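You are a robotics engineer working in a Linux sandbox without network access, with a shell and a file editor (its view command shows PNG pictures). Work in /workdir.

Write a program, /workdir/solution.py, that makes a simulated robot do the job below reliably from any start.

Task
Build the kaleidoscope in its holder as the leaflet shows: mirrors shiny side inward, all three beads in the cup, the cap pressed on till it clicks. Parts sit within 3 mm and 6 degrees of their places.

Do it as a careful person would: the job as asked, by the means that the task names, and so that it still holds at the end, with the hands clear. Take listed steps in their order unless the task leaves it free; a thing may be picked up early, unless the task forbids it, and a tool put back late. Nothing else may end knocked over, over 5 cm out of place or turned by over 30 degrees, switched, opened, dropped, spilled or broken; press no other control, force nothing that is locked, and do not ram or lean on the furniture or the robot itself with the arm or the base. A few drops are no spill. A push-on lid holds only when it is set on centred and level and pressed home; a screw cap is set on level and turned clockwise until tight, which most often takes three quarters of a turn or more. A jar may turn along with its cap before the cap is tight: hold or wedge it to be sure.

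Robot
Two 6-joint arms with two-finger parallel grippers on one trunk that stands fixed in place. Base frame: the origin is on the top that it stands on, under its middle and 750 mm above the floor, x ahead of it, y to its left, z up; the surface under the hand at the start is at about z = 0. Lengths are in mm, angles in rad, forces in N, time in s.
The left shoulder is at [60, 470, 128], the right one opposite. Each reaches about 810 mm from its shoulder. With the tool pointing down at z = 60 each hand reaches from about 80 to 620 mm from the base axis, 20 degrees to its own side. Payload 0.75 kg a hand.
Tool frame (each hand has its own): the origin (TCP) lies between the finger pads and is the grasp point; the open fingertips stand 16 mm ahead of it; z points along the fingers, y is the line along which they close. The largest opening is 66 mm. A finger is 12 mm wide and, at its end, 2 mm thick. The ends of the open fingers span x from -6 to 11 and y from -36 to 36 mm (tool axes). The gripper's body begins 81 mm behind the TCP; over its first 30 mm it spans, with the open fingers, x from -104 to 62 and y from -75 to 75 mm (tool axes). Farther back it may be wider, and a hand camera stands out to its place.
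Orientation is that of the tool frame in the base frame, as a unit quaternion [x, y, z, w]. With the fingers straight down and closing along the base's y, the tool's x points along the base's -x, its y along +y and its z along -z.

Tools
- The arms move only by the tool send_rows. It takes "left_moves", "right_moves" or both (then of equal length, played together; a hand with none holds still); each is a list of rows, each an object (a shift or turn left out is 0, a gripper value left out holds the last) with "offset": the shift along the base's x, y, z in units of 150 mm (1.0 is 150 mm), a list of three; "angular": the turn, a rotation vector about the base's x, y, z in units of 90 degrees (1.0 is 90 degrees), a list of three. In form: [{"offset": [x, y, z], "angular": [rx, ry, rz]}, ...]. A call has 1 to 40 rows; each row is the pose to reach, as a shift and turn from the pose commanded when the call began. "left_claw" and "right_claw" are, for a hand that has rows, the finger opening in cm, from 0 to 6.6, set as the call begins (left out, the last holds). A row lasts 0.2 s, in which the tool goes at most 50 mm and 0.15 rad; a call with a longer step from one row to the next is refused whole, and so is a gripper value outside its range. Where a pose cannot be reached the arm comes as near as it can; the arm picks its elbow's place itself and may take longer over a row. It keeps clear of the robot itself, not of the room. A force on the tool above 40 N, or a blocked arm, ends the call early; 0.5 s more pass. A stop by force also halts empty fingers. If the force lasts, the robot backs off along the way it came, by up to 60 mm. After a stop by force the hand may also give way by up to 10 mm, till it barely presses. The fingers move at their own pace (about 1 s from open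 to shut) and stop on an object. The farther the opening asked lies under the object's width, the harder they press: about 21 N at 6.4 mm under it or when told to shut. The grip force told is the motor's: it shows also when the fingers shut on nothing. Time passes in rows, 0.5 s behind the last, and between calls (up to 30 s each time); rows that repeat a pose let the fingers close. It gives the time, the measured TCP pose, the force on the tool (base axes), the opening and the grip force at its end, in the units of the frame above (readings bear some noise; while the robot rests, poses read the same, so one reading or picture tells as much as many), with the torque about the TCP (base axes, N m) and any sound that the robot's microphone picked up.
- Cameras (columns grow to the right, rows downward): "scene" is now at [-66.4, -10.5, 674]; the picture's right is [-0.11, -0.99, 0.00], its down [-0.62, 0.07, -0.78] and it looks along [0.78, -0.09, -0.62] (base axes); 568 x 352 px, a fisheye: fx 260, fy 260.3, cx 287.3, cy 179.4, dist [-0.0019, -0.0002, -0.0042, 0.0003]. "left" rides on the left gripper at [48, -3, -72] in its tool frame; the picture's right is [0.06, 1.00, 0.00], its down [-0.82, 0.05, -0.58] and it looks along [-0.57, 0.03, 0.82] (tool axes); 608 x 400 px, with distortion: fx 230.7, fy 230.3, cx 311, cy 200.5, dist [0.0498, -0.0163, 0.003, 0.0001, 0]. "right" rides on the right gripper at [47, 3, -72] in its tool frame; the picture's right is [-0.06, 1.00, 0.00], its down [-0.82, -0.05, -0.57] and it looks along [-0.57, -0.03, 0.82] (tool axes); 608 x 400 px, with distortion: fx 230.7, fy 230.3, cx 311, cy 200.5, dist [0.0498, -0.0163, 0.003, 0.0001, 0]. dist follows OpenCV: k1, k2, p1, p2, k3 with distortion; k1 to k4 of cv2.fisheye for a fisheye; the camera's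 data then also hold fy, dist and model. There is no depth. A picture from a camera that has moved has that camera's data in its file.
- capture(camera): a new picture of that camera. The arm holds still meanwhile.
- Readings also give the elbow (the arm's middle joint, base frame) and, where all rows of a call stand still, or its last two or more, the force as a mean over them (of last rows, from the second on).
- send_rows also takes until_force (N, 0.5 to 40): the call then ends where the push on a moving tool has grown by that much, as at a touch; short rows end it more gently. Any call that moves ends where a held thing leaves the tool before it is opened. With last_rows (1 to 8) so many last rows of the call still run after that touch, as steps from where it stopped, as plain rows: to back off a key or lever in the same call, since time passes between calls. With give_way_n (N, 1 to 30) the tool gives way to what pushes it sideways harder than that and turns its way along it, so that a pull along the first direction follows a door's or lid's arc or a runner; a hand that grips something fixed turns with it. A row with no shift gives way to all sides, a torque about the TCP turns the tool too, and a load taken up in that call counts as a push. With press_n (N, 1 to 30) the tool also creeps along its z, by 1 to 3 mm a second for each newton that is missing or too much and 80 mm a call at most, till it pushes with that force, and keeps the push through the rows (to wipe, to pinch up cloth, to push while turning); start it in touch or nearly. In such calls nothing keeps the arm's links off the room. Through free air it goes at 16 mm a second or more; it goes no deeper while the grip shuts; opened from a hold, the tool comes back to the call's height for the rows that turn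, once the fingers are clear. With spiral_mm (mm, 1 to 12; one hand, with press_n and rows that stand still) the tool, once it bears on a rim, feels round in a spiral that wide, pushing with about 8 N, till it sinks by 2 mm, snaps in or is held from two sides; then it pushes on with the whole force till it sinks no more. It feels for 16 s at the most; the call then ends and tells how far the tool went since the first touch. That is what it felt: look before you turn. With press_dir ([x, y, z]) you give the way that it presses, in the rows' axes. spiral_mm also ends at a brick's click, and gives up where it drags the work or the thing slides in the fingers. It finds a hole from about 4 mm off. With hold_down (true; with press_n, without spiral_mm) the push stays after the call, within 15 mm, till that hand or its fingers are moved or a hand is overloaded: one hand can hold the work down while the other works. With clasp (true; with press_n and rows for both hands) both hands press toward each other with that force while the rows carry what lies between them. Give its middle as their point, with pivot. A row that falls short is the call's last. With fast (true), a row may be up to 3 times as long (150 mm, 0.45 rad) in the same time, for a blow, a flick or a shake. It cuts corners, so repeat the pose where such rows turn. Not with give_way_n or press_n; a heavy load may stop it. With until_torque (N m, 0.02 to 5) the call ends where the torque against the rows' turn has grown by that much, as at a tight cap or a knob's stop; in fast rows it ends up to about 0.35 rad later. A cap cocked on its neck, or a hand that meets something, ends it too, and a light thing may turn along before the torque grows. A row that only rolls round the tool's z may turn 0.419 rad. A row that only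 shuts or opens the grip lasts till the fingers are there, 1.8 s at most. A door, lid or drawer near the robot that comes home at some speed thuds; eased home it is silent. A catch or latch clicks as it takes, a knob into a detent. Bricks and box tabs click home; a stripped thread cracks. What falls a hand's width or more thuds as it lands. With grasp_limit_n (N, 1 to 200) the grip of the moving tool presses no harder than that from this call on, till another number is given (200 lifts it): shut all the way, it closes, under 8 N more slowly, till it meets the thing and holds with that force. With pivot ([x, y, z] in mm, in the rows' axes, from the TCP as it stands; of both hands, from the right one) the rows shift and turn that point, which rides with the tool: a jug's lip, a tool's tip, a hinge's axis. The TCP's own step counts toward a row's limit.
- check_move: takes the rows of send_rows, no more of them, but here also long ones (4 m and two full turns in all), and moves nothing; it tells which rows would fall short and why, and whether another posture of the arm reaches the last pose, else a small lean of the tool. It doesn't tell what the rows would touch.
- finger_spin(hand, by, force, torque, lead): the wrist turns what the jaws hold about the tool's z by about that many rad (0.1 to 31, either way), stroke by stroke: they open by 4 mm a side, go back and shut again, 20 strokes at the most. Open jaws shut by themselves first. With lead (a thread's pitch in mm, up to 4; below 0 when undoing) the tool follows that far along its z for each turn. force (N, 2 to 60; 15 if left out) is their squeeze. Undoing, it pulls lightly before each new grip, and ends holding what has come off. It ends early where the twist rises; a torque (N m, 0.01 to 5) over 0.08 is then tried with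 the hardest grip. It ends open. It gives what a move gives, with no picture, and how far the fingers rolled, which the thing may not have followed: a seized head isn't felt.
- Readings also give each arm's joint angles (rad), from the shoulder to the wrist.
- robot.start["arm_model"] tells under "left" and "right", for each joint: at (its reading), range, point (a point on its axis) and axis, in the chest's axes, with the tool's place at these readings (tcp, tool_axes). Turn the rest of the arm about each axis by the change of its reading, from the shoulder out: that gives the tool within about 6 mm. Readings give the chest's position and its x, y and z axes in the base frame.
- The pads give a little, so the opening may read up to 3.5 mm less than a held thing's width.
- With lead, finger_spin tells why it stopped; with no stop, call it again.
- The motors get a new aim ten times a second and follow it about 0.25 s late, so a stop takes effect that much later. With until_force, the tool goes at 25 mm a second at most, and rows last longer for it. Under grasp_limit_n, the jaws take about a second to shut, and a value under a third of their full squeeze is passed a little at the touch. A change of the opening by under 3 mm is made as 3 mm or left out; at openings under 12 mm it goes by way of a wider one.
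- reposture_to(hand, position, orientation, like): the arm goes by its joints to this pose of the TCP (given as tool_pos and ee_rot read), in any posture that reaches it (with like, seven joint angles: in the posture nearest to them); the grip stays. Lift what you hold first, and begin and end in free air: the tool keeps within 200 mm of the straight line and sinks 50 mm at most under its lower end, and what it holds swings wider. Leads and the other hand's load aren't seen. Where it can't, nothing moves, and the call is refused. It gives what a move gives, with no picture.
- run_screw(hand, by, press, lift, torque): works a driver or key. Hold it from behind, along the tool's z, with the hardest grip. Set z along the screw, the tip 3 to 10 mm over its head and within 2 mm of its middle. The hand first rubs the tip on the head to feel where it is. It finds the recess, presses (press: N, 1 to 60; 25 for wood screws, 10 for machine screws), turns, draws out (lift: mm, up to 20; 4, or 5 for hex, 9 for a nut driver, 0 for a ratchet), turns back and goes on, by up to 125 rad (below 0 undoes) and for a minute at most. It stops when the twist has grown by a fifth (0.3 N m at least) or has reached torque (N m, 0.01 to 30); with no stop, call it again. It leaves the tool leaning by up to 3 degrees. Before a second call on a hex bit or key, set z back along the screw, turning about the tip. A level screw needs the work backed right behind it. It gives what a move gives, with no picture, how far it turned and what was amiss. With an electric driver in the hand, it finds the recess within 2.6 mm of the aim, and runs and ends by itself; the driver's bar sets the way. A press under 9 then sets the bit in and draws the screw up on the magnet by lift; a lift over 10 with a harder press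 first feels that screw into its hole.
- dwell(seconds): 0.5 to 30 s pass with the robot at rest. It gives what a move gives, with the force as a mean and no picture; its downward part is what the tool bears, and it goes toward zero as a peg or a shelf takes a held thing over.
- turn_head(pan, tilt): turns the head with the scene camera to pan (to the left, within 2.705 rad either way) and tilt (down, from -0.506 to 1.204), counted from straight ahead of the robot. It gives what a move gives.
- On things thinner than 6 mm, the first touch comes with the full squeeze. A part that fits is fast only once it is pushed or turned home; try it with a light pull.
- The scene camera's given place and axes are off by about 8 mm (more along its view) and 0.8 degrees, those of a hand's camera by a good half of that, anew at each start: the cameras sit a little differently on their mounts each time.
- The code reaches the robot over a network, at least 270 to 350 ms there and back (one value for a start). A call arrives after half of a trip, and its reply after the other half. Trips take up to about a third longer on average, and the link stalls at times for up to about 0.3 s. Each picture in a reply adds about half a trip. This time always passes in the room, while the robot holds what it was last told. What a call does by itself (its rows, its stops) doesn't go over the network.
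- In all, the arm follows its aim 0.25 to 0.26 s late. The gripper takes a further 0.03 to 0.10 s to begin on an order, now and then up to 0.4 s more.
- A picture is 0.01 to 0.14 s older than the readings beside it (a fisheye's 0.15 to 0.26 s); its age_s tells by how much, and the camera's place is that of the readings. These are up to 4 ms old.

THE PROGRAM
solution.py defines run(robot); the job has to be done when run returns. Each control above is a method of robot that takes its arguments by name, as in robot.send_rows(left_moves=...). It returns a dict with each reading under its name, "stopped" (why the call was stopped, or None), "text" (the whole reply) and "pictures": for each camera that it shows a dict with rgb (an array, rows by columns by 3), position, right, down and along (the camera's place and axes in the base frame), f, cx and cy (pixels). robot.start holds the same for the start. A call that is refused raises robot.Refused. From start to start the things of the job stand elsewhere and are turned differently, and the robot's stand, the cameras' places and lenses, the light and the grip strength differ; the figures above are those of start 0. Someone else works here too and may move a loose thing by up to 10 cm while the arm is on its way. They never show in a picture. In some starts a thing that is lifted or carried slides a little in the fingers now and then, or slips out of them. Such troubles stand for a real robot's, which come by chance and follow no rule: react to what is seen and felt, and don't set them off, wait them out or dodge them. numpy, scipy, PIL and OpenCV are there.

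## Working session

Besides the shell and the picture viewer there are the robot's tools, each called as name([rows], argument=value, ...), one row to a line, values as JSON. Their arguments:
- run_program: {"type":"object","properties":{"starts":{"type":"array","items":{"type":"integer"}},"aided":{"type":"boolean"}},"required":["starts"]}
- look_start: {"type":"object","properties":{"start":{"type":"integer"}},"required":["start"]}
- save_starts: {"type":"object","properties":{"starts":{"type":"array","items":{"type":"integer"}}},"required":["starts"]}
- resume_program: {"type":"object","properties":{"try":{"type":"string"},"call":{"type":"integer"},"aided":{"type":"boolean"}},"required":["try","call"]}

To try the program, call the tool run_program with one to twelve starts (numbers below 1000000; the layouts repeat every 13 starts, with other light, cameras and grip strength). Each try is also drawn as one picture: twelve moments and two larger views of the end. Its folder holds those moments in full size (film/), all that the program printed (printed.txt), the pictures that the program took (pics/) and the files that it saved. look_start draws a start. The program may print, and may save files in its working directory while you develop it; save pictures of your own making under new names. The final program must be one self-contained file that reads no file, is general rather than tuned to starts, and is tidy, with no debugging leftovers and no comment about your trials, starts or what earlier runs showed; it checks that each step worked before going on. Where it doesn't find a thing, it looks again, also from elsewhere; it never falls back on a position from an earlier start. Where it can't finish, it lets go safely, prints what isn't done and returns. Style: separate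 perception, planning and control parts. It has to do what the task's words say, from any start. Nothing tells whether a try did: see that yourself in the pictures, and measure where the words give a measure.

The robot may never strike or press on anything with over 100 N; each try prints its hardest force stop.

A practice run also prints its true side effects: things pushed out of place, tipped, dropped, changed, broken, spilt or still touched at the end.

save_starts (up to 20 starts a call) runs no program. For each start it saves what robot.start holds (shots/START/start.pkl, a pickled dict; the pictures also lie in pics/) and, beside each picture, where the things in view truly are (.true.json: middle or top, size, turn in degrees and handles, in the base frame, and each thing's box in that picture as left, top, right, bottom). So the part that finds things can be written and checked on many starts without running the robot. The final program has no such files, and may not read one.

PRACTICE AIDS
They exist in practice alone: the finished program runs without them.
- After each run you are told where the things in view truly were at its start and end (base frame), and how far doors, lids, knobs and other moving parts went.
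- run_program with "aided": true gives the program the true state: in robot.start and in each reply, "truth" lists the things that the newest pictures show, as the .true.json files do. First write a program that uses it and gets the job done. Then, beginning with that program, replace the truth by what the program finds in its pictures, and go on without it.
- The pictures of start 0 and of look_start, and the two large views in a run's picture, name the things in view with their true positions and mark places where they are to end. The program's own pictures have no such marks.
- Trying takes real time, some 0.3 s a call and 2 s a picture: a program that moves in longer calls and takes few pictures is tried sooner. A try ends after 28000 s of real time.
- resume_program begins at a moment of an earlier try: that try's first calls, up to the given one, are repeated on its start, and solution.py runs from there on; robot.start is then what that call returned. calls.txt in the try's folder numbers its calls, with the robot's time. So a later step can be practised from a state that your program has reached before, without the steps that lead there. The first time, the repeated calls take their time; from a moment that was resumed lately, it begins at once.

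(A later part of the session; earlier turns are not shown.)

View /workdir/v/a.png

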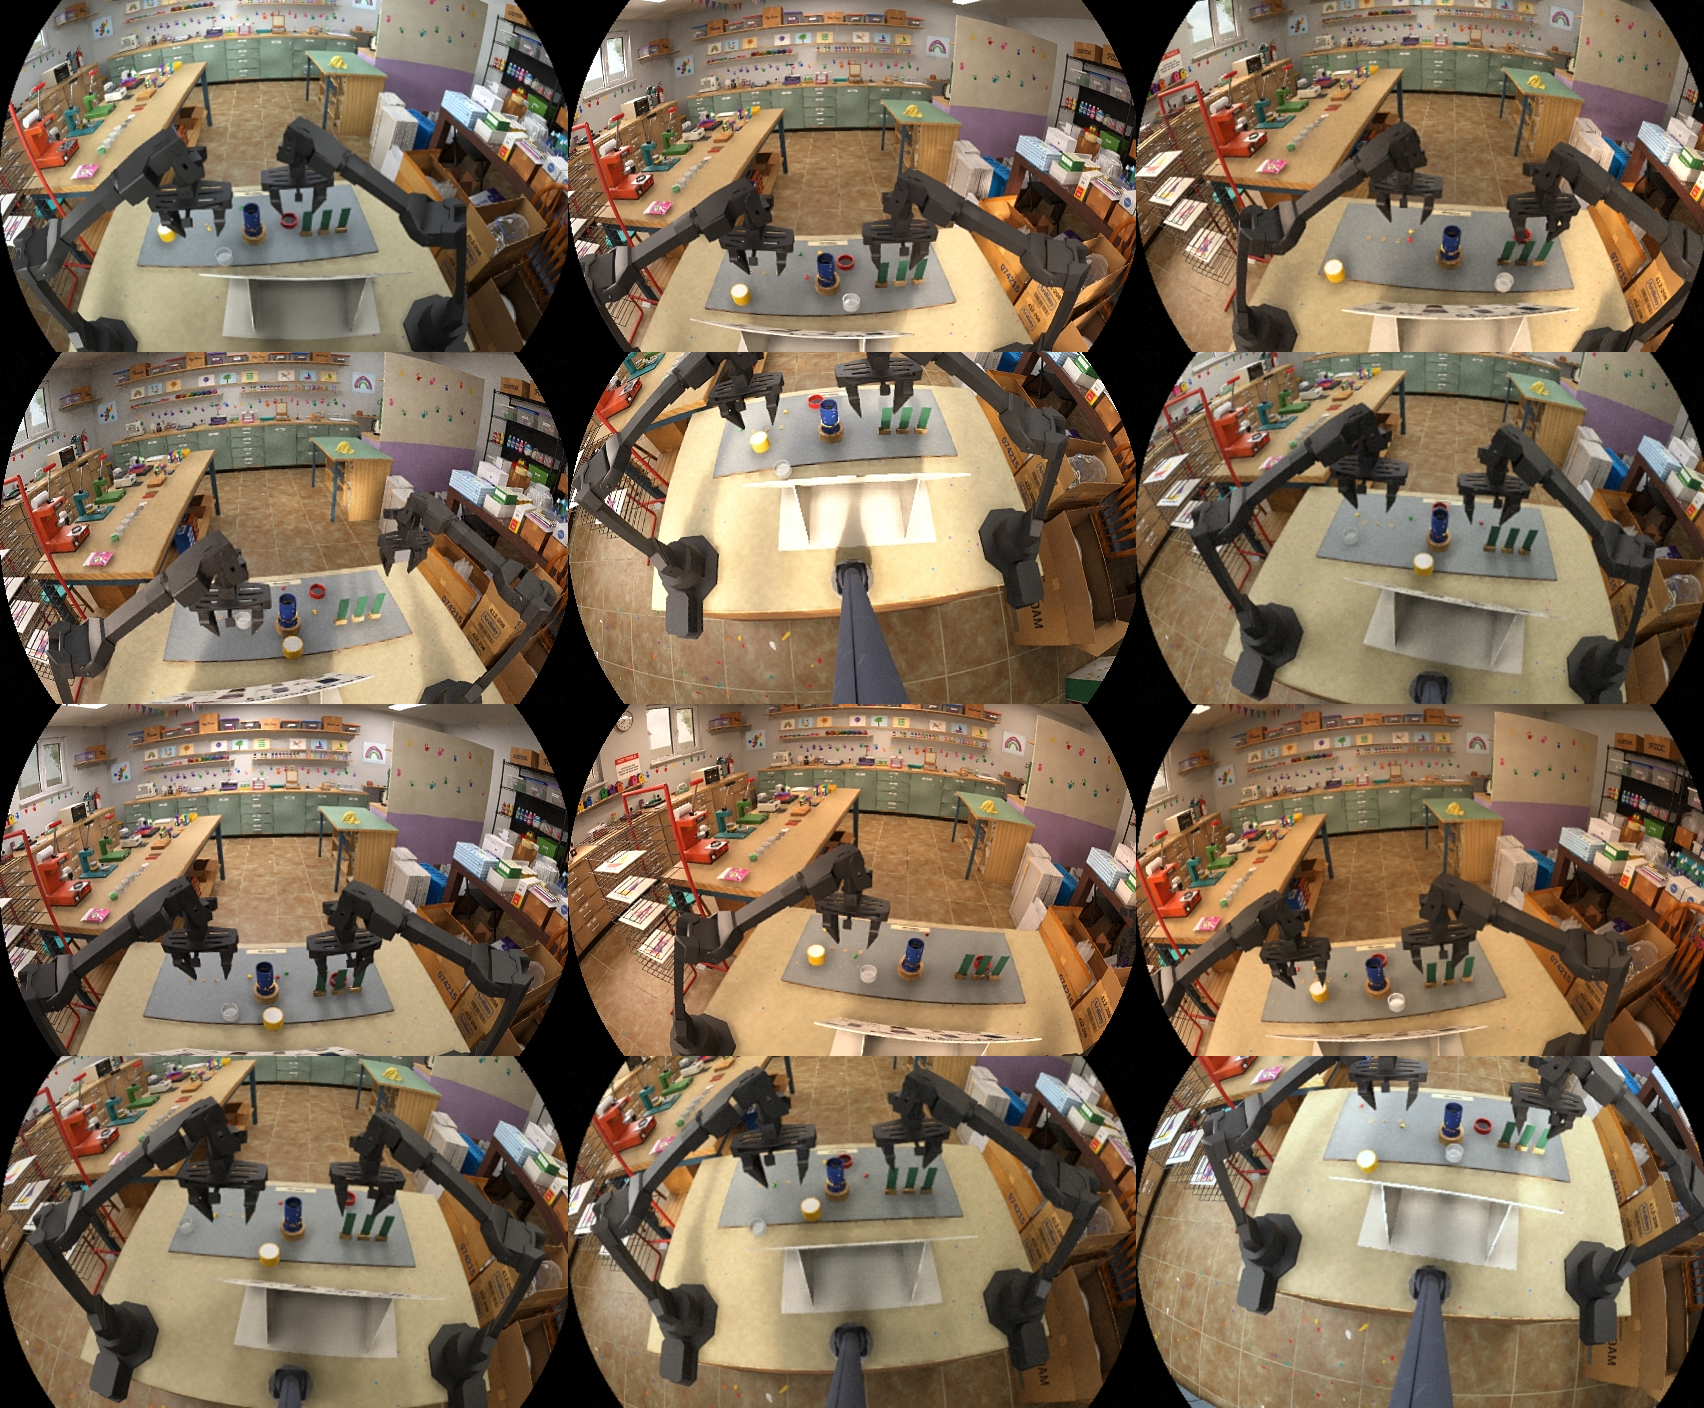

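View /workdir/v/right.png

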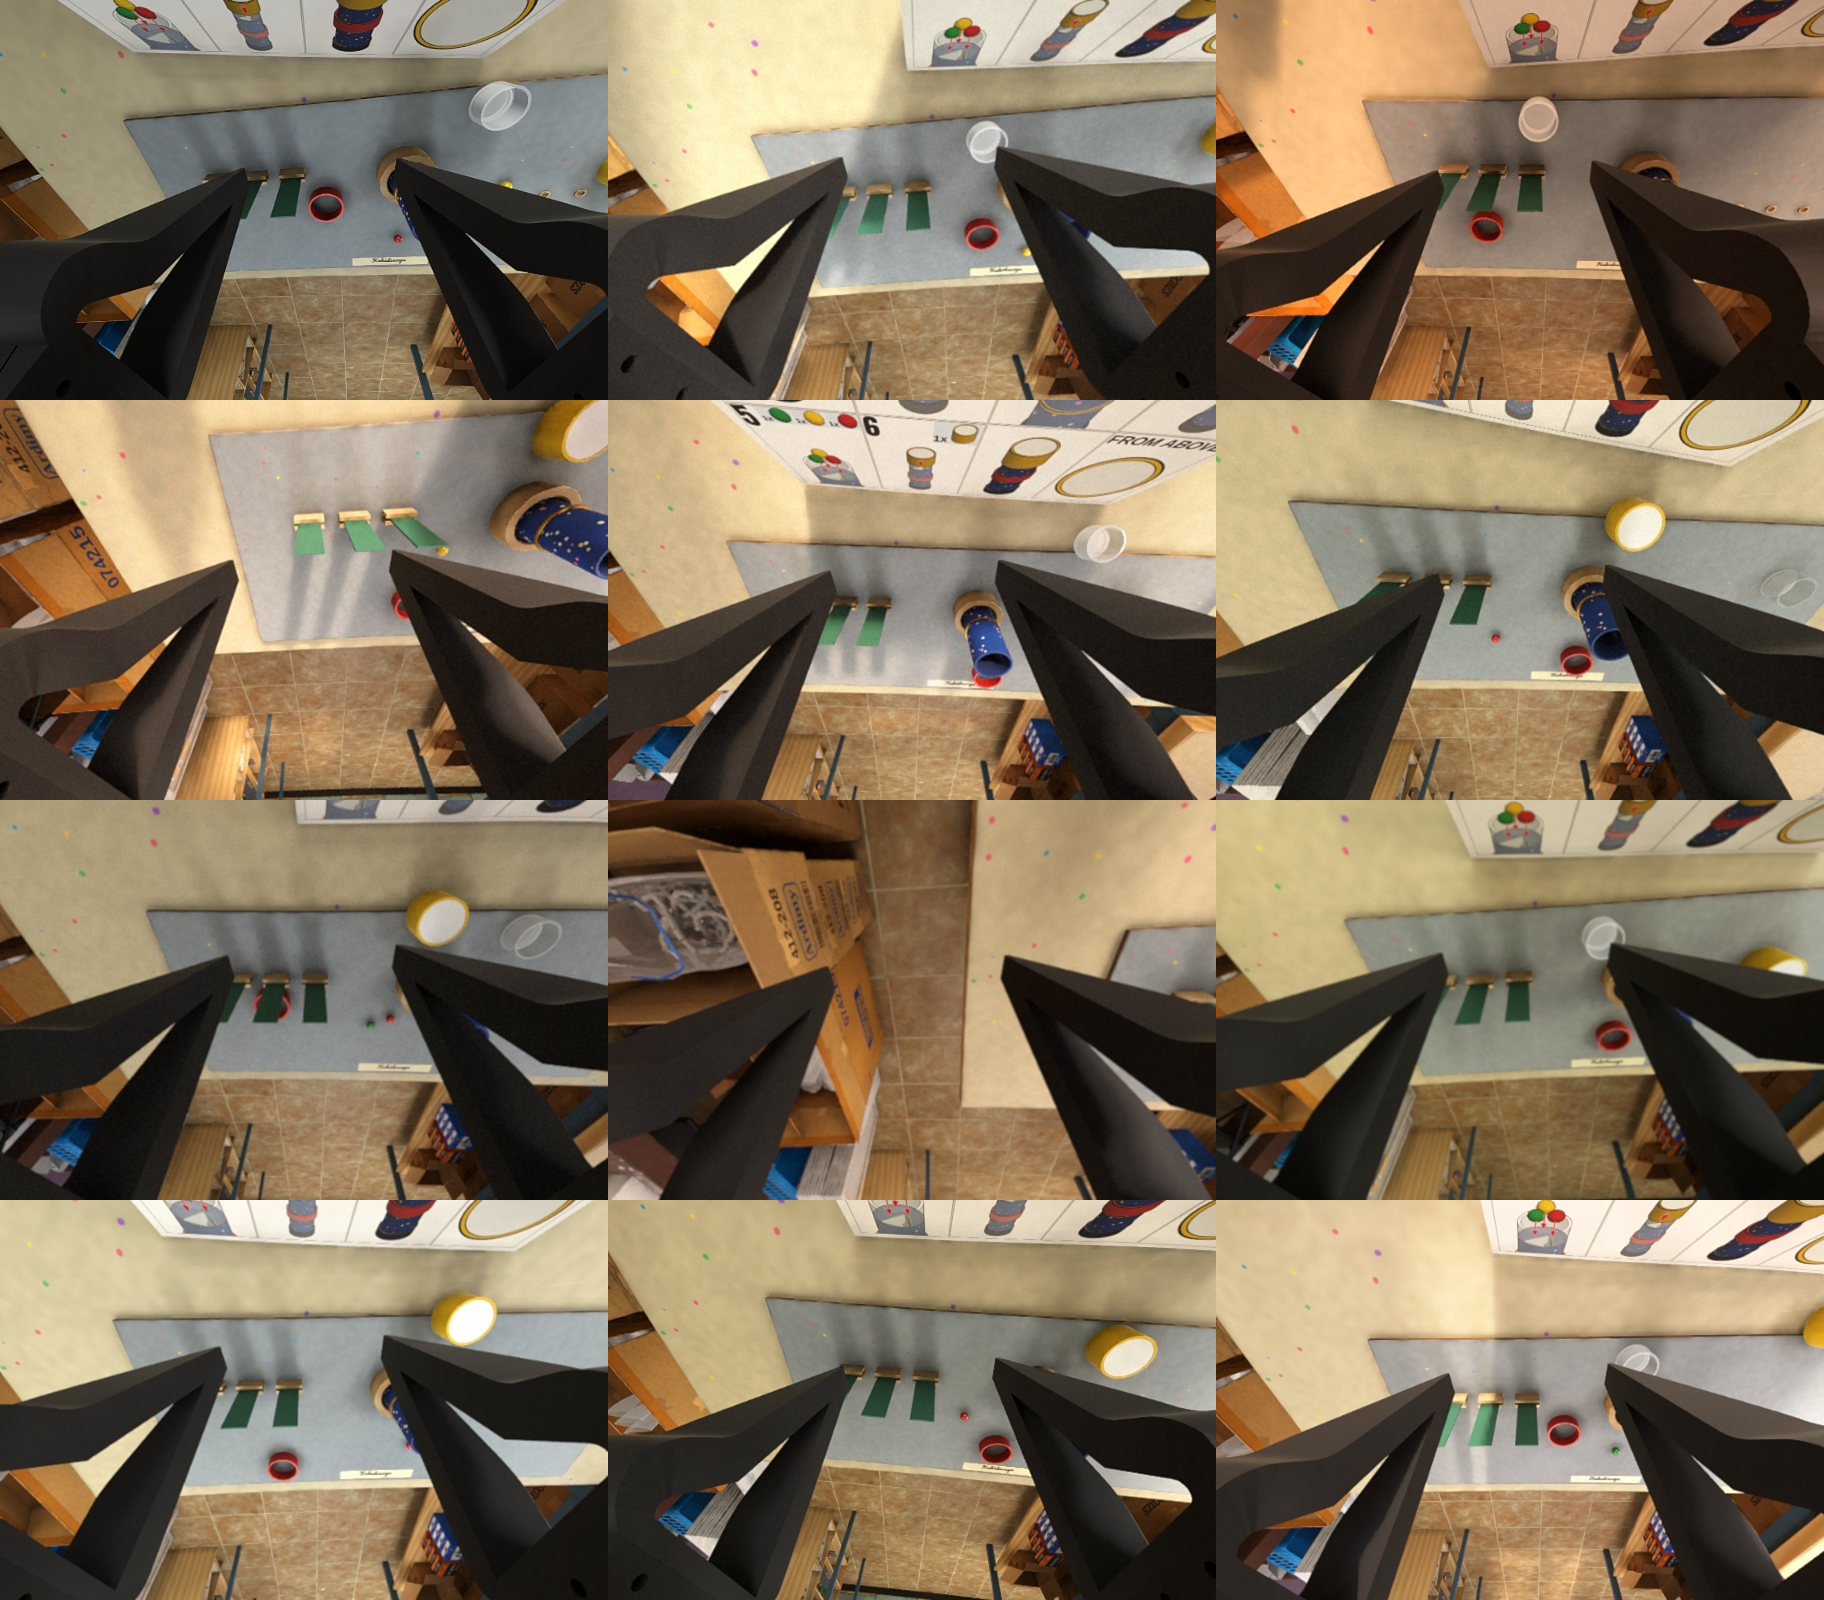

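```bash
cd /workdir; cat > solution.py <<'E'
import numpy as np, os, time
from scipy.spatial.transform import Rotation as Rot
def run(robot):
    print(os.getcwd(), os.listdir('.'))
    print([a for a in dir(robot) if not a.startswith('_')])
    s=robot.start
    print(s.keys())
    cmd={h:[np.array(s[h+'_tool_pos'],float),Rot.from_quat(s[h+'_ee_rot'])] for h in('left','right')}
    def go(h,p,R,claw=None):
        p0,R0=cmd[h]; d=np.array(p,float)-p0; rv=(R*R0.inv()).as_rotvec()
        n=int(max(1,np.ceil(np.linalg.norm(d)/30),np.ceil(np.linalg.norm(rv)/0.12)))
        rows=[dict(offset=list(d*(i+1)/n/150),angular=list(rv*(i+1)/n/(np.pi/2))) for i in range(n)]
        kw={h+'_moves':rows}
        if claw is not None: kw[h+'_claw']=claw
        t=time.time()
        r=robot.send_rows(**kw)
        cmd[h]=[np.array(p,float),R]
        print('go',h,p,time.time()-t); print(r['text']); print(r.keys())
        return r
    down=Rot.from_quat([0,1,0,0])
    Z=lambda a:Rot.from_euler('z',a,degrees=True)
    Y=lambda a:Rot.from_euler('y',a,degrees=True)
    go('left',[350,300,300],down)
    go('right',[420,-97,270],Z(90)*down)
    go('right',[420,-97,270],Z(178)*down)
    robot.capture(camera='right')
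    go('right',[380,-97,230],Y(25)*Z(178)*down)
    r=robot.capture(camera='right'); print(r['text'],r.keys())
    for y in (0,-97,-200):
        go('right',[310,y,200],Y(35)*Z(178)*down)
        robot.capture(camera='right')
        go('right',[330,y,140],Y(30)*Z(178)*down) if y!=0 else None
        robot.capture(camera='right')
        go('right',[310,y,220],Y(35)*Z(178)*down)
E
```

```text
(no output)
```

run_program(starts=[0], aided=true)

```text
start 0: the program ran to its end; ended at 24 s after 20 calls; force stops 0; side effects: none; picture: runs/003_start0/film.png
truly, at the start (base frame, mm): mirror strip middle [459.0, -145.0, 67.0], turned 90.0 degrees; mirror strip middle [459.0, -205.0, 67.0], turned 90.0 degrees; mirror strip middle [459.0, -265.0, 67.0], turned 90.0 degrees; grip collar middle [520.0, -96.0, 20.0], turned -171.0 degrees; bead cup middle [380.0, 118.0, 27.0], turned 119.0 degrees; glass bead middle [610.0, 32.0, 17.0], turned 141.0 degrees; glass bead middle [506.0, 178.0, 17.0], turned 41.0 degrees; glass bead middle [600.0, 71.0, 17.0], turned 56.0 degrees; end cap middle [487.0, 328.0, 30.0], turned 35.0 degrees; kaleidoscope leaflet middle [211.0, -97.0, 133.0], turned 84.0 degrees; kaleidoscope tube middle [470.0, 25.0, 75.0], turned 90.0 degrees; kaleidoscope board middle [530.0, 25.0, 22.0], turned 90.0 degrees
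truly, at the end (base frame, mm): mirror strip middle [459.0, -145.0, 67.0], turned 90.0 degrees; mirror strip middle [459.0, -205.0, 67.0], turned 90.0 degrees; mirror strip middle [459.0, -265.0, 67.0], turned 90.0 degrees; grip collar middle [520.0, -96.0, 20.0], turned -171.0 degrees; bead cup middle [380.0, 118.0, 27.0], turned 119.0 degrees; glass bead middle [610.0, 32.0, 17.0], turned 141.0 degrees; glass bead middle [506.0, 178.0, 17.0], turned 41.0 degrees; glass bead middle [600.0, 71.0, 17.0], turned 56.0 degrees; end cap middle [487.0, 328.0, 30.0], turned 35.0 degrees; kaleidoscope leaflet middle [211.0, -97.0, 133.0], turned 84.0 degrees; kaleidoscope tube middle [470.0, 25.0, 75.0], turned 90.0 degrees; kaleidoscope board middle [530.0, 25.0, 22.0], turned 90.0 degrees
-0.004]
left_ft_force: [4.7, -2.5, 2.6]
left_wrist_torque: [0.04, 0.01, 0.07]
left_grip_width: 66.1
left_finger_force: 0.0
left_joint angles: [0.522, -0.047, 0.0, 1.386, 0.012, 1.808, 0.522]
left_elbow: [98.9, 446.9, 431.0]
right_tool_pos: [355.6, -289.1, 150.2]
right_ee_rot: [0.814, -0.548, -0.161, 0.106]
right_ft_force: [0.4, 1.6, 3.4]
right_wrist_torque: [0.0, 0.1, -0.09]
right_grip_width: 66.1
right_finger_force: 0.1
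right_joint angles: [0.452, 0.213, 0.0, 1.606, 0.171, 1.672, -1.518]
right_elbow: [168.8, -417.0, 409.0]
right joints allow a turn about the tool's z of: [4.538, -1.396]
chest position: [0.1, 0.3, 127.9]
chest axes: [[1.0, 0.0, 0.0], [0.0, 1.0, 0.0], [0.0, 0.0, 1.0]]
head pan, tilt: [-0.112, 0.672]
dict_keys(['stopped', 'text', 'clock', 'left_tool_pos', 'left_ee_rot', 'left_ft_force', 'left_wrist_torque', 'left_grip_width', 'left_finger_force', 'left_joint angles', 'left_elbow', 'right_tool_pos', 'right_ee_rot', 'right_ft_force', 'right_wrist_torque', 'right_grip_width', 'right_finger_force', 'right_joint angles', 'right_elbow', "right joints allow a turn about the tool's z of", 'chest position', 'chest axes', 'head pan, tilt', 'truth', 'pictures'])
go right [310, -200, 220] 1.8660695552825928
clock: 24.3
left_tool_pos: [350.4, 300.4, 300.0]
left_ee_rot: [0.001, 1.0, -0.004, -0.004]
left_ft_force: [4.1, -3.2, 1.5]
left_wrist_torque: [0.01, 0.01, 0.05]
left_grip_width: 66.1
left_finger_force: 0.0
left_joint angles: [0.522, -0.047, 0.0, 1.386, 0.012, 1.808, 0.522]
left_elbow: [98.9, 446.9, 431.0]
right_tool_pos: [337.8, -291.7, 219.0]
right_ee_rot: [0.803, -0.543, -0.199, 0.141]
right_ft_force: [0.4, -0.2, -5.2]
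right_wrist_torque: [-0.01, -0.1, 0.08]
right_grip_width: 66.1
right_finger_force: 0.0
right_joint angles: [0.45, 0.187, 0.0, 1.442, 0.215, 1.96, -1.466]
right_elbow: [163.3, -420.1, 411.9]
right joints allow a turn about the tool's z of: [4.363, -1.571]
chest position: [0.1, 0.3, 127.9]
chest axes: [[1.0, 0.0, 0.0], [0.0, 1.0, 0.0], [0.0, 0.0, 1.0]]
head pan, tilt: [-0.112, 0.672]
dict_keys(['stopped', 'text', 'clock', 'left_tool_pos', 'left_ee_rot', 'left_ft_force', 'left_wrist_torque', 'left_grip_width', 'left_finger_force', 'left_joint angles', 'left_elbow', 'right_tool_pos', 'right_ee_rot', 'right_ft_force', 'right_wrist_torque', 'right_grip_width', 'right_finger_force', 'right_joint angles', 'right_elbow', "right joints allow a turn about the tool's z of", 'chest position', 'chest axes', 'head pan, tilt', 'truth', 'pictures'])
```

```bash
cd /workdir; ls runs/003_start0 runs/003_start0/*/; cat runs/003_start0/calls.txt | cut -c1-250; grep -v -E "^(left_|chest|head|dict_keys|right_elbow|right_finger|right_grip)" runs/003_start0/printed.txt | head -120
```

```text
runs/003_start0:
calls.txt
film
film.png
pics
printed.txt
solution.py

runs/003_start0/film/:
00_0s.png
01_0s.png
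02_8s.png
03_8s.png
04_13s.png
05_13s.png
06_19s.png
07_19s.png
08_24s.png
09_24s.png
10_24s.png
11_24s.png

runs/003_start0/pics/:
000_left.json
000_left.png
000_right.json
000_right.png
000_scene.json
000_scene.png
005_right.json
005_right.png
007_right.json
007_right.png
009_right.json
009_right.png
010_right.json
010_right.png
014_right.json
014_right.png
016_right.json
016_right.png
020_right.json
020_right.png
022_right.json
022_right.png
1 2.1 s send_rows
2 4.8 s send_rows
3 7.5 s send_rows
4 7.8 s capture
5 9.7 s send_rows
6 10.0 s capture
7 11.3 s send_rows
8 11.6 s capture
9 12.0 s capture
10 13.2 s send_rows
11 14.9 s send_rows
12 15.2 s capture
13 16.9 s send_rows
14 17.2 s capture
15 18.8 s send_rows
16 20.4 s send_rows
17 20.8 s capture
18 22.4 s send_rows
19 22.7 s capture
20 24.3 s send_rows
/workdir/runs/003_start0 ['.link', 'solution.py', 'printed.txt', 'pics']
['Refused', 'start']
go left [350, 300, 300] 2.9567792415618896
clock: 2.1
right_tool_pos: [340.7, -88.8, 262.9]
right_ee_rot: [-0.004, 1.0, -0.007, -0.006]
right_ft_force: [2.9, 4.6, 3.7]
right_wrist_torque: [-0.01, 0.11, 0.04]
right_joint angles: [0.935, 0.489, 0.0, 0.75, 0.002, 1.922, 0.927]
left joints allow a turn about the tool's z of: [3.491, -2.443]
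go right [420, -97, 270] 3.179161310195923
clock: 4.8
right_tool_pos: [385.6, -93.9, 268.6]
right_ee_rot: [-0.459, 0.888, 0.005, -0.011]
right_ft_force: [-4.1, -3.4, -0.9]
right_wrist_torque: [0.07, -0.11, -0.13]
right_joint angles: [0.85, 0.754, 0.0, 0.244, 0.019, 2.161, -0.094]
right hand out of reach, approached as far as the arm can: row 9 (row 9: joint 5 at its end (1 is at the shoulder); short by 4.0 mm and 0.052 rad)
right joints allow a turn about the tool's z of: [3.142, -2.967]
go right [420, -97, 270] 3.64375901222229
clock: 7.5
right_tool_pos: [385.6, -95.0, 267.7]
right_ee_rot: [0.828, -0.56, -0.009, 0.012]
right_ft_force: [-0.9, 0.8, 1.4]
right_wrist_torque: [-0.09, 0.04, -0.15]
right_joint angles: [0.85, 0.764, 0.0, 0.225, 0.016, 2.176, -1.094]
right hand out of reach, approached as far as the arm can: row 9 (row 9: joint 5 at its end (1 is at the shoulder); short by 2.0 mm and 0.052 rad)
right joints allow a turn about the tool's z of: [4.014, -1.92]
go right [380, -97, 230] 2.0922021865844727
clock: 9.7
right_tool_pos: [346.6, -94.9, 218.6]
right_ee_rot: [0.807, -0.543, -0.185, 0.138]
right_ft_force: [13.1, 13.3, 4.5]
right_wrist_torque: [0.0, -0.06, 0.06]
right_joint angles: [0.789, 0.754, 0.0, 0.51, 0.384, 2.199, -0.991]
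right joints allow a turn about the tool's z of: [0.0, 0.0]
taken dict_keys(['stopped', 'text', 'taken', 'truth', 'pictures'])
go right [310, 0, 200] 1.5160293579101562
clock: 11.3
right_tool_pos: [340.2, -89.9, 216.6]
right_ee_rot: [0.802, -0.546, -0.196, 0.142]
right_ft_force: [-6.7, -8.0, -5.9]
right_wrist_torque: [0.05, -0.16, -0.01]
right_joint angles: [0.798, 0.75, 0.0, 0.529, 0.41, 2.189, -0.965]
right hand out of reach, approached as far as the arm can: row 1 (row 1: joint 5 at its end (1 is at the shoulder); short by 12.0 mm and 0.017 rad)
right joints allow a turn about the tool's z of: [4.014, -2.094]
go right [310, 0, 220] 1.2441091537475586
clock: 13.2
right_tool_pos: [339.7, -89.7, 218.5]
right_ee_rot: [0.803, -0.545, -0.196, 0.141]
right_ft_force: [-5.6, -6.4, -5.3]
right_wrist_torque: [0.09, -0.12, -0.04]
right_joint angles: [0.798, 0.75, 0.0, 0.522, 0.412, 2.192, -0.965]
right hand out of reach, approached as far as the arm can: row 1 (row 1: joint 5 at its end (1 is at the shoulder); short by 18.0 mm and 0.0 rad)
right joints allow a turn about the tool's z of: [4.014, -2.094]
go right [310, -97, 200] 2.8820724487304688
clock: 14.9
right_tool_pos: [338.0, -184.6, 200.6]
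right_ee_rot: [0.804, -0.543, -0.199, 0.14]
right_ft_force: [10.4, 8.7, 2.5]
right_wrist_torque: [-0.01, 0.15, -0.09]
right_joint angles: [0.658, 0.396, 0.0, 1.192, 0.305, 1.944, -1.241]
right joints allow a turn about the tool's z of: [4.189, -1.745]
go right [330, -97, 140] 1.726381778717041
clock: 16.9
right_tool_pos: [354.7, -185.0, 149.6]
right_ee_rot: [0.815, -0.546, -0.161, 0.108]
right_ft_force: [0.3, 0.9, 3.7]
right_wrist_torque: [-0.01, 0.08, -0.1]
right_joint angles: [0.656, 0.398, 0.0, 1.33, 0.236, 1.723, -1.306]
right joints allow a turn about the tool's z of: [4.363, -1.745]
go right [310, -97, 220] 1.5409965515136719
clock: 18.8
right_tool_pos: [338.0, -186.9, 216.6]
right_ee_rot: [0.804, -0.543, -0.198, 0.144]
right_ft_force: [0.1, -0.9, -3.8]
right_wrist_torque: [0.01, -0.12, 0.06]
right_joint angles: [0.654, 0.394, 0.0, 1.141, 0.309, 2.0, -1.227]
right joints allow a turn about the tool's z of: [4.189, -1.745]
go right [310, -200, 200] 2.883974552154541
clock: 20.4
right_tool_pos: [337.2, -287.7, 204.3]
right_ee_rot: [0.803, -0.543, -0.201, 0.138]
right_ft_force: [10.2, 5.7, 1.9]
right_wrist_torque: [0.02, 0.12, -0.08]
right_joint angles: [0.457, 0.192, 0.0, 1.482, 0.22, 1.909, -1.47]
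right joints allow a turn about the tool's z of: [4.538, -1.571]
go right [330, -200, 140] 1.765699863433838
clock: 22.4
right_tool_pos: [355.6, -289.1, 150.2]
right_ee_rot: [0.814, -0.548, -0.161, 0.106]
right_ft_force: [0.4, 1.6, 3.4]
right_wrist_torque: [0.0, 0.1, -0.09]
right_joint angles: [0.452, 0.213, 0.0, 1.606, 0.171, 1.672, -1.518]
right joints allow a turn about the tool's z of: [4.538, -1.396]
go right [310, -200, 220] 1.8660695552825928
clock: 24.3
right_tool_pos: [337.8, -291.7, 219.0]
right_ee_rot: [0.803, -0.543, -0.199, 0.141]
right_ft_force: [0.4, -0.2, -5.2]
right_wrist_torque: [-0.01, -0.1, 0.08]
right_joint angles: [0.45, 0.187, 0.0, 1.442, 0.215, 1.96, -1.466]
right joints allow a turn about the tool's z of: [4.363, -1.571]
```

View /workdir/runs/003_start0/film.png

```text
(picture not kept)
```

```bash
cd /workdir; python3 -c "
import cv2,numpy as np,glob
fs=sorted(glob.glob('runs/003_start0/pics/0[0-9][0-9]_right.png'))[1:]
ims=[cv2.imread(f) for f in fs]
ims.append(ims[0]*0)
cv2.imwrite('v/a.png',np.vstack([np.hstack(ims[i*3:i*3+3]) for i in range(3)]))
"
```

```text
(no output)
```

View /workdir/v/a.png

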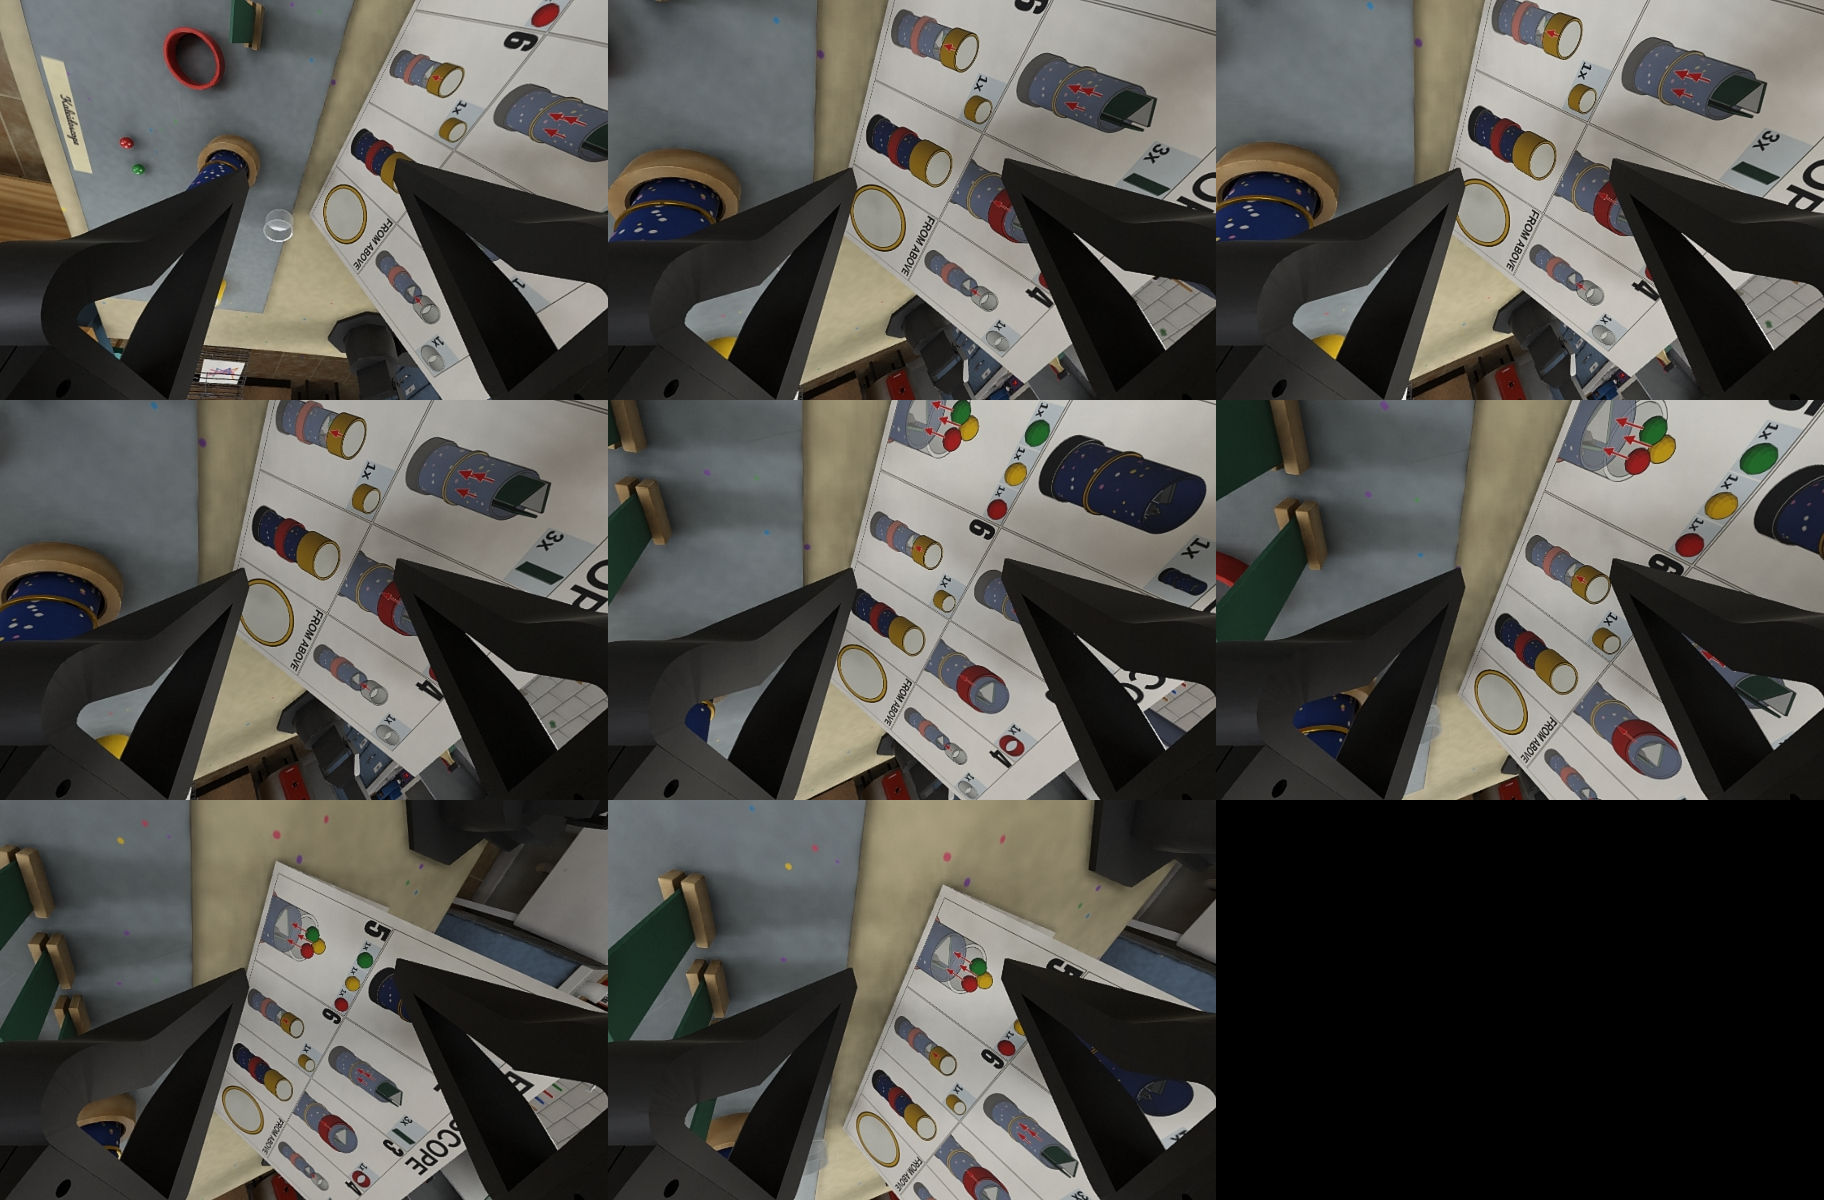

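```bash
cd /workdir; cat > kin.py <<'E'
import numpy as np
from scipy.spatial.transform import Rotation as Rot
def rotv(v): return Rot.from_rotvec(v).as_matrix()
def logr(R): return Rot.from_matrix(R).as_rotvec()
def Rx(a): return rotv([np.radians(a),0,0])
def Ry(a): return rotv([0,np.radians(a),0])
def Rz(a): return rotv([0,0,np.radians(a)])
DOWN=np.diag([-1.,1,-1])
def tool(az,lean,roll):
    return Rz(az)@Ry(-lean)@DOWN@Rz(roll)
class Kin:
    def __init__(s,start,h):
        m=start['arm_model'][h]; idx=[0,1,3,4,5,6]
        C=np.array(start['chest axes']).T; c=np.array(start['chest position'])
        s.at=np.array(m['at'])[idx]; s.rng=np.array(m['range'])[idx]
        s.pt=np.array(m['point'])[idx]@C.T+c; ax=np.array(m['axis'])[idx]@C.T; s.ax=ax/np.linalg.norm(ax,axis=1)[:,None]
        s.tcp=C@np.array(m['tcp'])+c; s.R=Rot.from_matrix(C@np.array(m['tool_axes']).T).as_matrix()
    def fk(s,q,full=False):
        R=np.eye(3); t=np.zeros(3); P=[];A=[]
        for i in range(6):
            p=R@s.pt[i]+t; a=R@s.ax[i]; P.append(p);A.append(a)
            Q=rotv(a*(q[i]-s.at[i])); R=Q@R; t=Q@(t-p)+p
        if full: return R@s.tcp+t,R@s.R,np.array(P),np.array(A)
        return R@s.tcp+t,R@s.R
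    def ik(s,p,R,q,it=60):
        q=np.array(q,float)
        for _ in range(it):
            p0,R0,P,A=s.fk(q,True)
            e=np.r_[p-p0,200*logr(R@R0.T)]
            if np.linalg.norm(e)<0.05: break
            J=np.vstack([np.cross(A,p0-P).T,200*A.T])
            d=np.linalg.solve(J.T@J+100*np.eye(6),J.T@e)
            d*=min(1,0.4/np.abs(d).max())
            q=np.clip(q+d,s.rng[:,0],s.rng[:,1])
        return q,np.linalg.norm(e)
E
python3 -c "
from kin import *
import pickle
np.set_printoptions(precision=2,suppress=True,linewidth=150)
d=pickle.load(open('shots/0/start.pkl','rb'))
for h in ('left','right'):
    k=Kin(d,h)
    print(k.fk(np.zeros(6),True))
k=Kin(d,'right')
for q in ([0.45, 0.187, 1.442, 0.215, 1.96, -1.466],[0.789, 0.754, 0.51, 0.384, 2.199, -0.991]):
    p,R=k.fk(q); print(p,Rot.from_matrix(R).as_quat())
"
python3 -c "
import cv2
im=cv2.imread('/workdir/shots/5/pics/000_scene.png')[20:260,120:480]
cv2.imwrite('/workdir/v/a.png',cv2.resize(im,None,fx=4,fy=4,interpolation=cv2.INTER_CUBIC))"
```

```text
(array([119.72, 470.26, 927.67]), array([[ 1.,  0., -0.],
       [-0.,  1.,  0.],
       [ 0., -0.,  1.]]), array([[ 60.29, 470.28,  79.9 ],
       [ 60.29, 470.28, 127.9 ],
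       [119.85, 470.25, 427.93],
       [119.84, 470.28, 627.93],
       [119.88, 470.23, 727.93],
       [119.89, 470.2 , 832.65]]), array([[ 0.,  0., -1.],
       [ 0.,  1.,  0.],
       [ 0.,  1., -0.],
       [ 0., -0., -1.],
       [ 0.,  1.,  0.],
       [ 0.,  0., -1.]]))
(array([ 119.42, -469.74,  927.54]), array([[ 1., -0., -0.],
       [ 0.,  1.,  0.],
       [ 0., -0.,  1.]]), array([[  59.91, -469.72,   79.9 ],
       [  59.91, -469.72,  127.9 ],
       [ 119.46, -469.75,  427.99],
       [ 119.51, -469.78,  627.89],
       [ 119.5 , -469.76,  727.89],
       [ 119.42, -469.75,  832.62]]), array([[ 0.,  0.,  1.],
       [ 0.,  1.,  0.],
       [ 0.,  1., -0.],
       [-0.,  0.,  1.],
       [ 0.,  1., -0.],
       [-0.,  0.,  1.]]))
[ 337.86 -291.83  218.42] [ 0.8  -0.54 -0.2   0.14]
[346.97 -94.93 218.19] [ 0.81 -0.54 -0.19  0.14]
```

View /workdir/v/a.png

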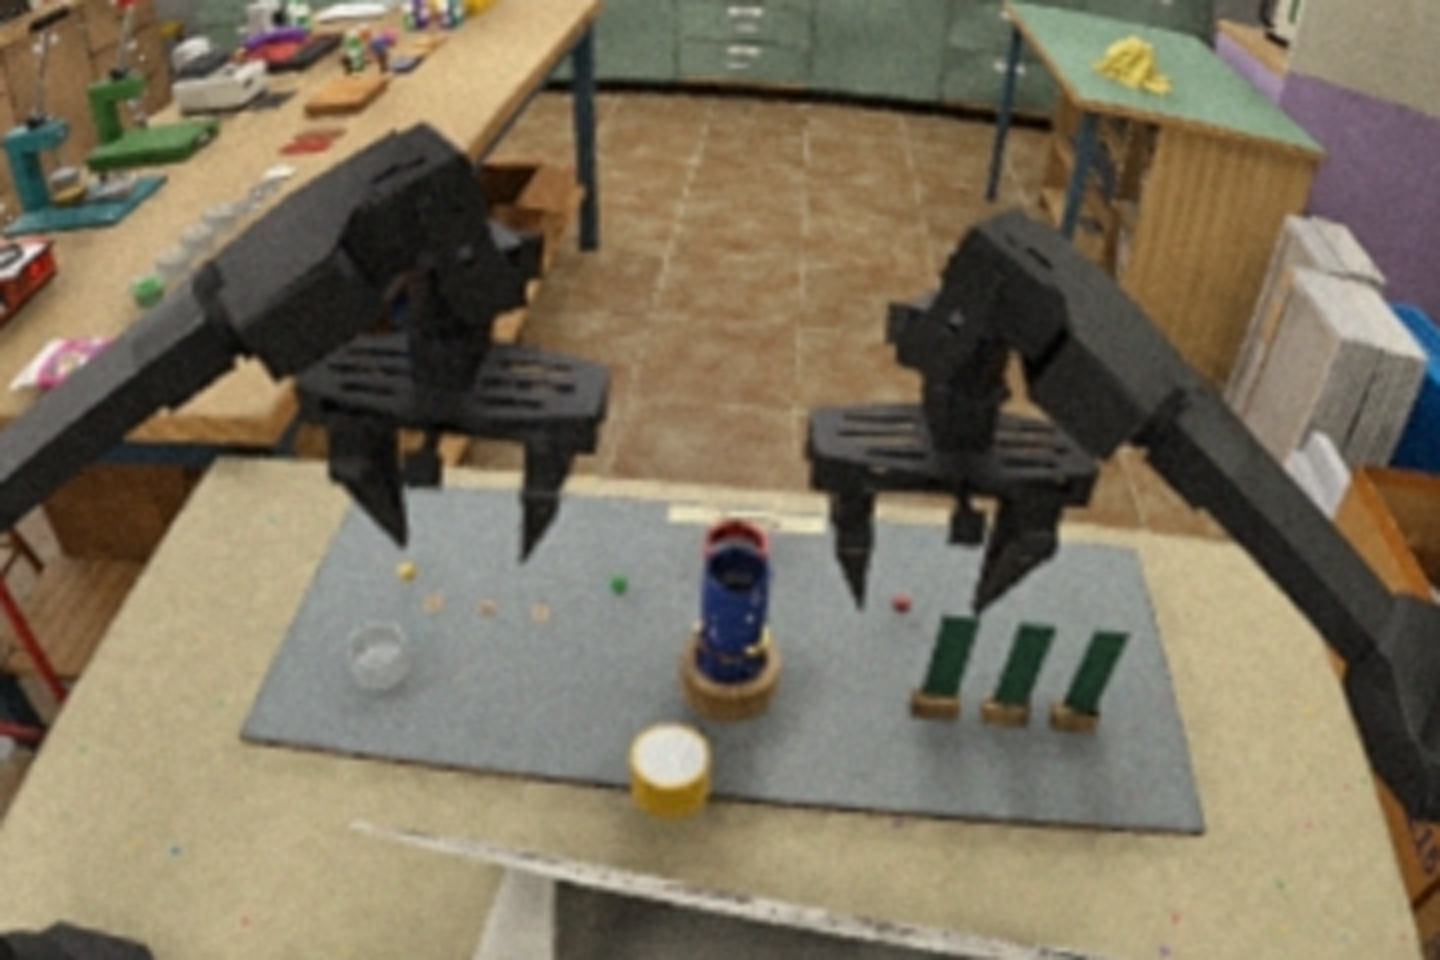

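```bash
cd /workdir; cat > ex.py <<'E'
import sys; sys.path.insert(0,'/workdir')
from kin import *
import json,pickle
np.set_printoptions(precision=2,suppress=True,linewidth=150)
class Ex:
    def __init__(s,robot):
        s.r=robot; s.k={h:Kin(robot.start,h) for h in('left','right')}; s.last=robot.start; s.log=[]
    def q(s,h): return np.array(s.last[h+'_joint angles'])[[0,1,3,4,5,6]]
    def solve(s,h,p,R,j7=None):
        best=None
        for a in ([-2.5,0,2.5] if j7 is None else [j7]):
            q0=s.q(h).copy(); q0[1:]=[0.3,1,0,1.2,a]
            q,e=s.k[h].ik(np.array(p,float),R,q0)
            c=e*10+np.abs(q-s.q(h)).sum()
            if best is None or c<best[0]: best=(c,q,e)
        return best[1:]
    def to(s,h,p,R,j7=None):
        q,e=s.solve(h,p,R,j7)
        print('to',h,p,q,round(e,1))
        if e>1: print('UNREACH'); return
        try:
            s.last=s.r.reposture_to(hand=h,position=[float(a) for a in p],orientation=list(Rot.from_matrix(R).as_quat()),like=list(np.insert(q,2,0)))
            print('   ',s.last['clock'],s.last[h+'_tool_pos'],s.q(h),s.last[h+'_ft_force'],s.last['stopped'])
        except s.r.Refused as e: print('refused',e)
    def snap(s,h):
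        r=s.r.capture(camera=h)
        s.log.append((h,r['pictures'][h],{k:v for k,v in s.last.items() if k!='pictures'},r.get('truth')))
        pickle.dump(s.log,open('log.pkl','wb'))
E
cat > solution.py <<'E'
import sys; sys.path.insert(0,'/workdir')
from ex import *
def run(robot):
    e=Ex(robot)
    e.to('right',[380,-330,260],tool(20,10,0))
    e.to('left',[400,200,280],tool(-40,20,0))
    e.to('left',[420,150,260],tool(-40,35,160))
    e.snap('left')
    for z in (260,200,170):
        e.to('left',[470,25,z],tool(-47,35,165)); e.snap('left')
    for dx,dy in ((20,0),(-20,0),(0,20),(0,-20)):
        e.to('left',[470+dx,25+dy,170],tool(-47,35,165)); e.snap('left')
    e.to('left',[470,25,200],tool(-47,60,165)); e.snap('left')
    e.to('left',[400,118,120],tool(-47,35,165)); e.snap('left')
    e.to('left',[350,148,60],tool(-47,50,165)); e.snap('left')
    e.to('left',[400,200,200],tool(-47,35,165))
    e.to('left',[480,320,120],tool(-20,35,165)); e.snap('left')
    e.to('left',[400,300,250],tool(-20,35,165))
    e.to('right',[420,-200,220],tool(30,15,170)); e.snap('right')
    e.to('right',[520,-110,170],tool(35,35,170)); e.snap('right')
    e.to('right',[400,-250,230],tool(130,20,60)); e.snap('right')
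    e.to('right',[380,-230,200],tool(160,30,30)); e.snap('right')
    e.to('right',[380,-150,200],tool(160,15,0)@Rz(180)); e.snap('right')
E
cat > mont.py <<'E'
import cv2,numpy as np,glob,sys
def mont(ims,cols,out):
    h=max(i.shape[0] for i in ims); w=max(i.shape[1] for i in ims)
    ims=[cv2.copyMakeBorder(i,0,h-i.shape[0],0,w-i.shape[1],cv2.BORDER_CONSTANT) for i in ims]
    while len(ims)%cols: ims.append(ims[0]*0)
    cv2.imwrite(out,np.vstack([np.hstack(ims[i:i+cols]) for i in range(0,len(ims),cols)]))
if __name__=='__main__':
    fs=[f for f in sorted(glob.glob(sys.argv[1]+'/pics/*.png')) if '/000_' not in f]
    a=int(sys.argv[2]) if len(sys.argv)>2 else 0; b=int(sys.argv[3]) if len(sys.argv)>3 else a+12
    ims=[]
    for f in fs[a:b]:
        im=cv2.imread(f); cv2.putText(im,f.split('/')[-1],(5,15),0,0.5,(0,255,255),1); ims.append(im)
    print(len(fs)); mont(ims,3,'/workdir/v/a.png')
E
```

```text
(no output)
```

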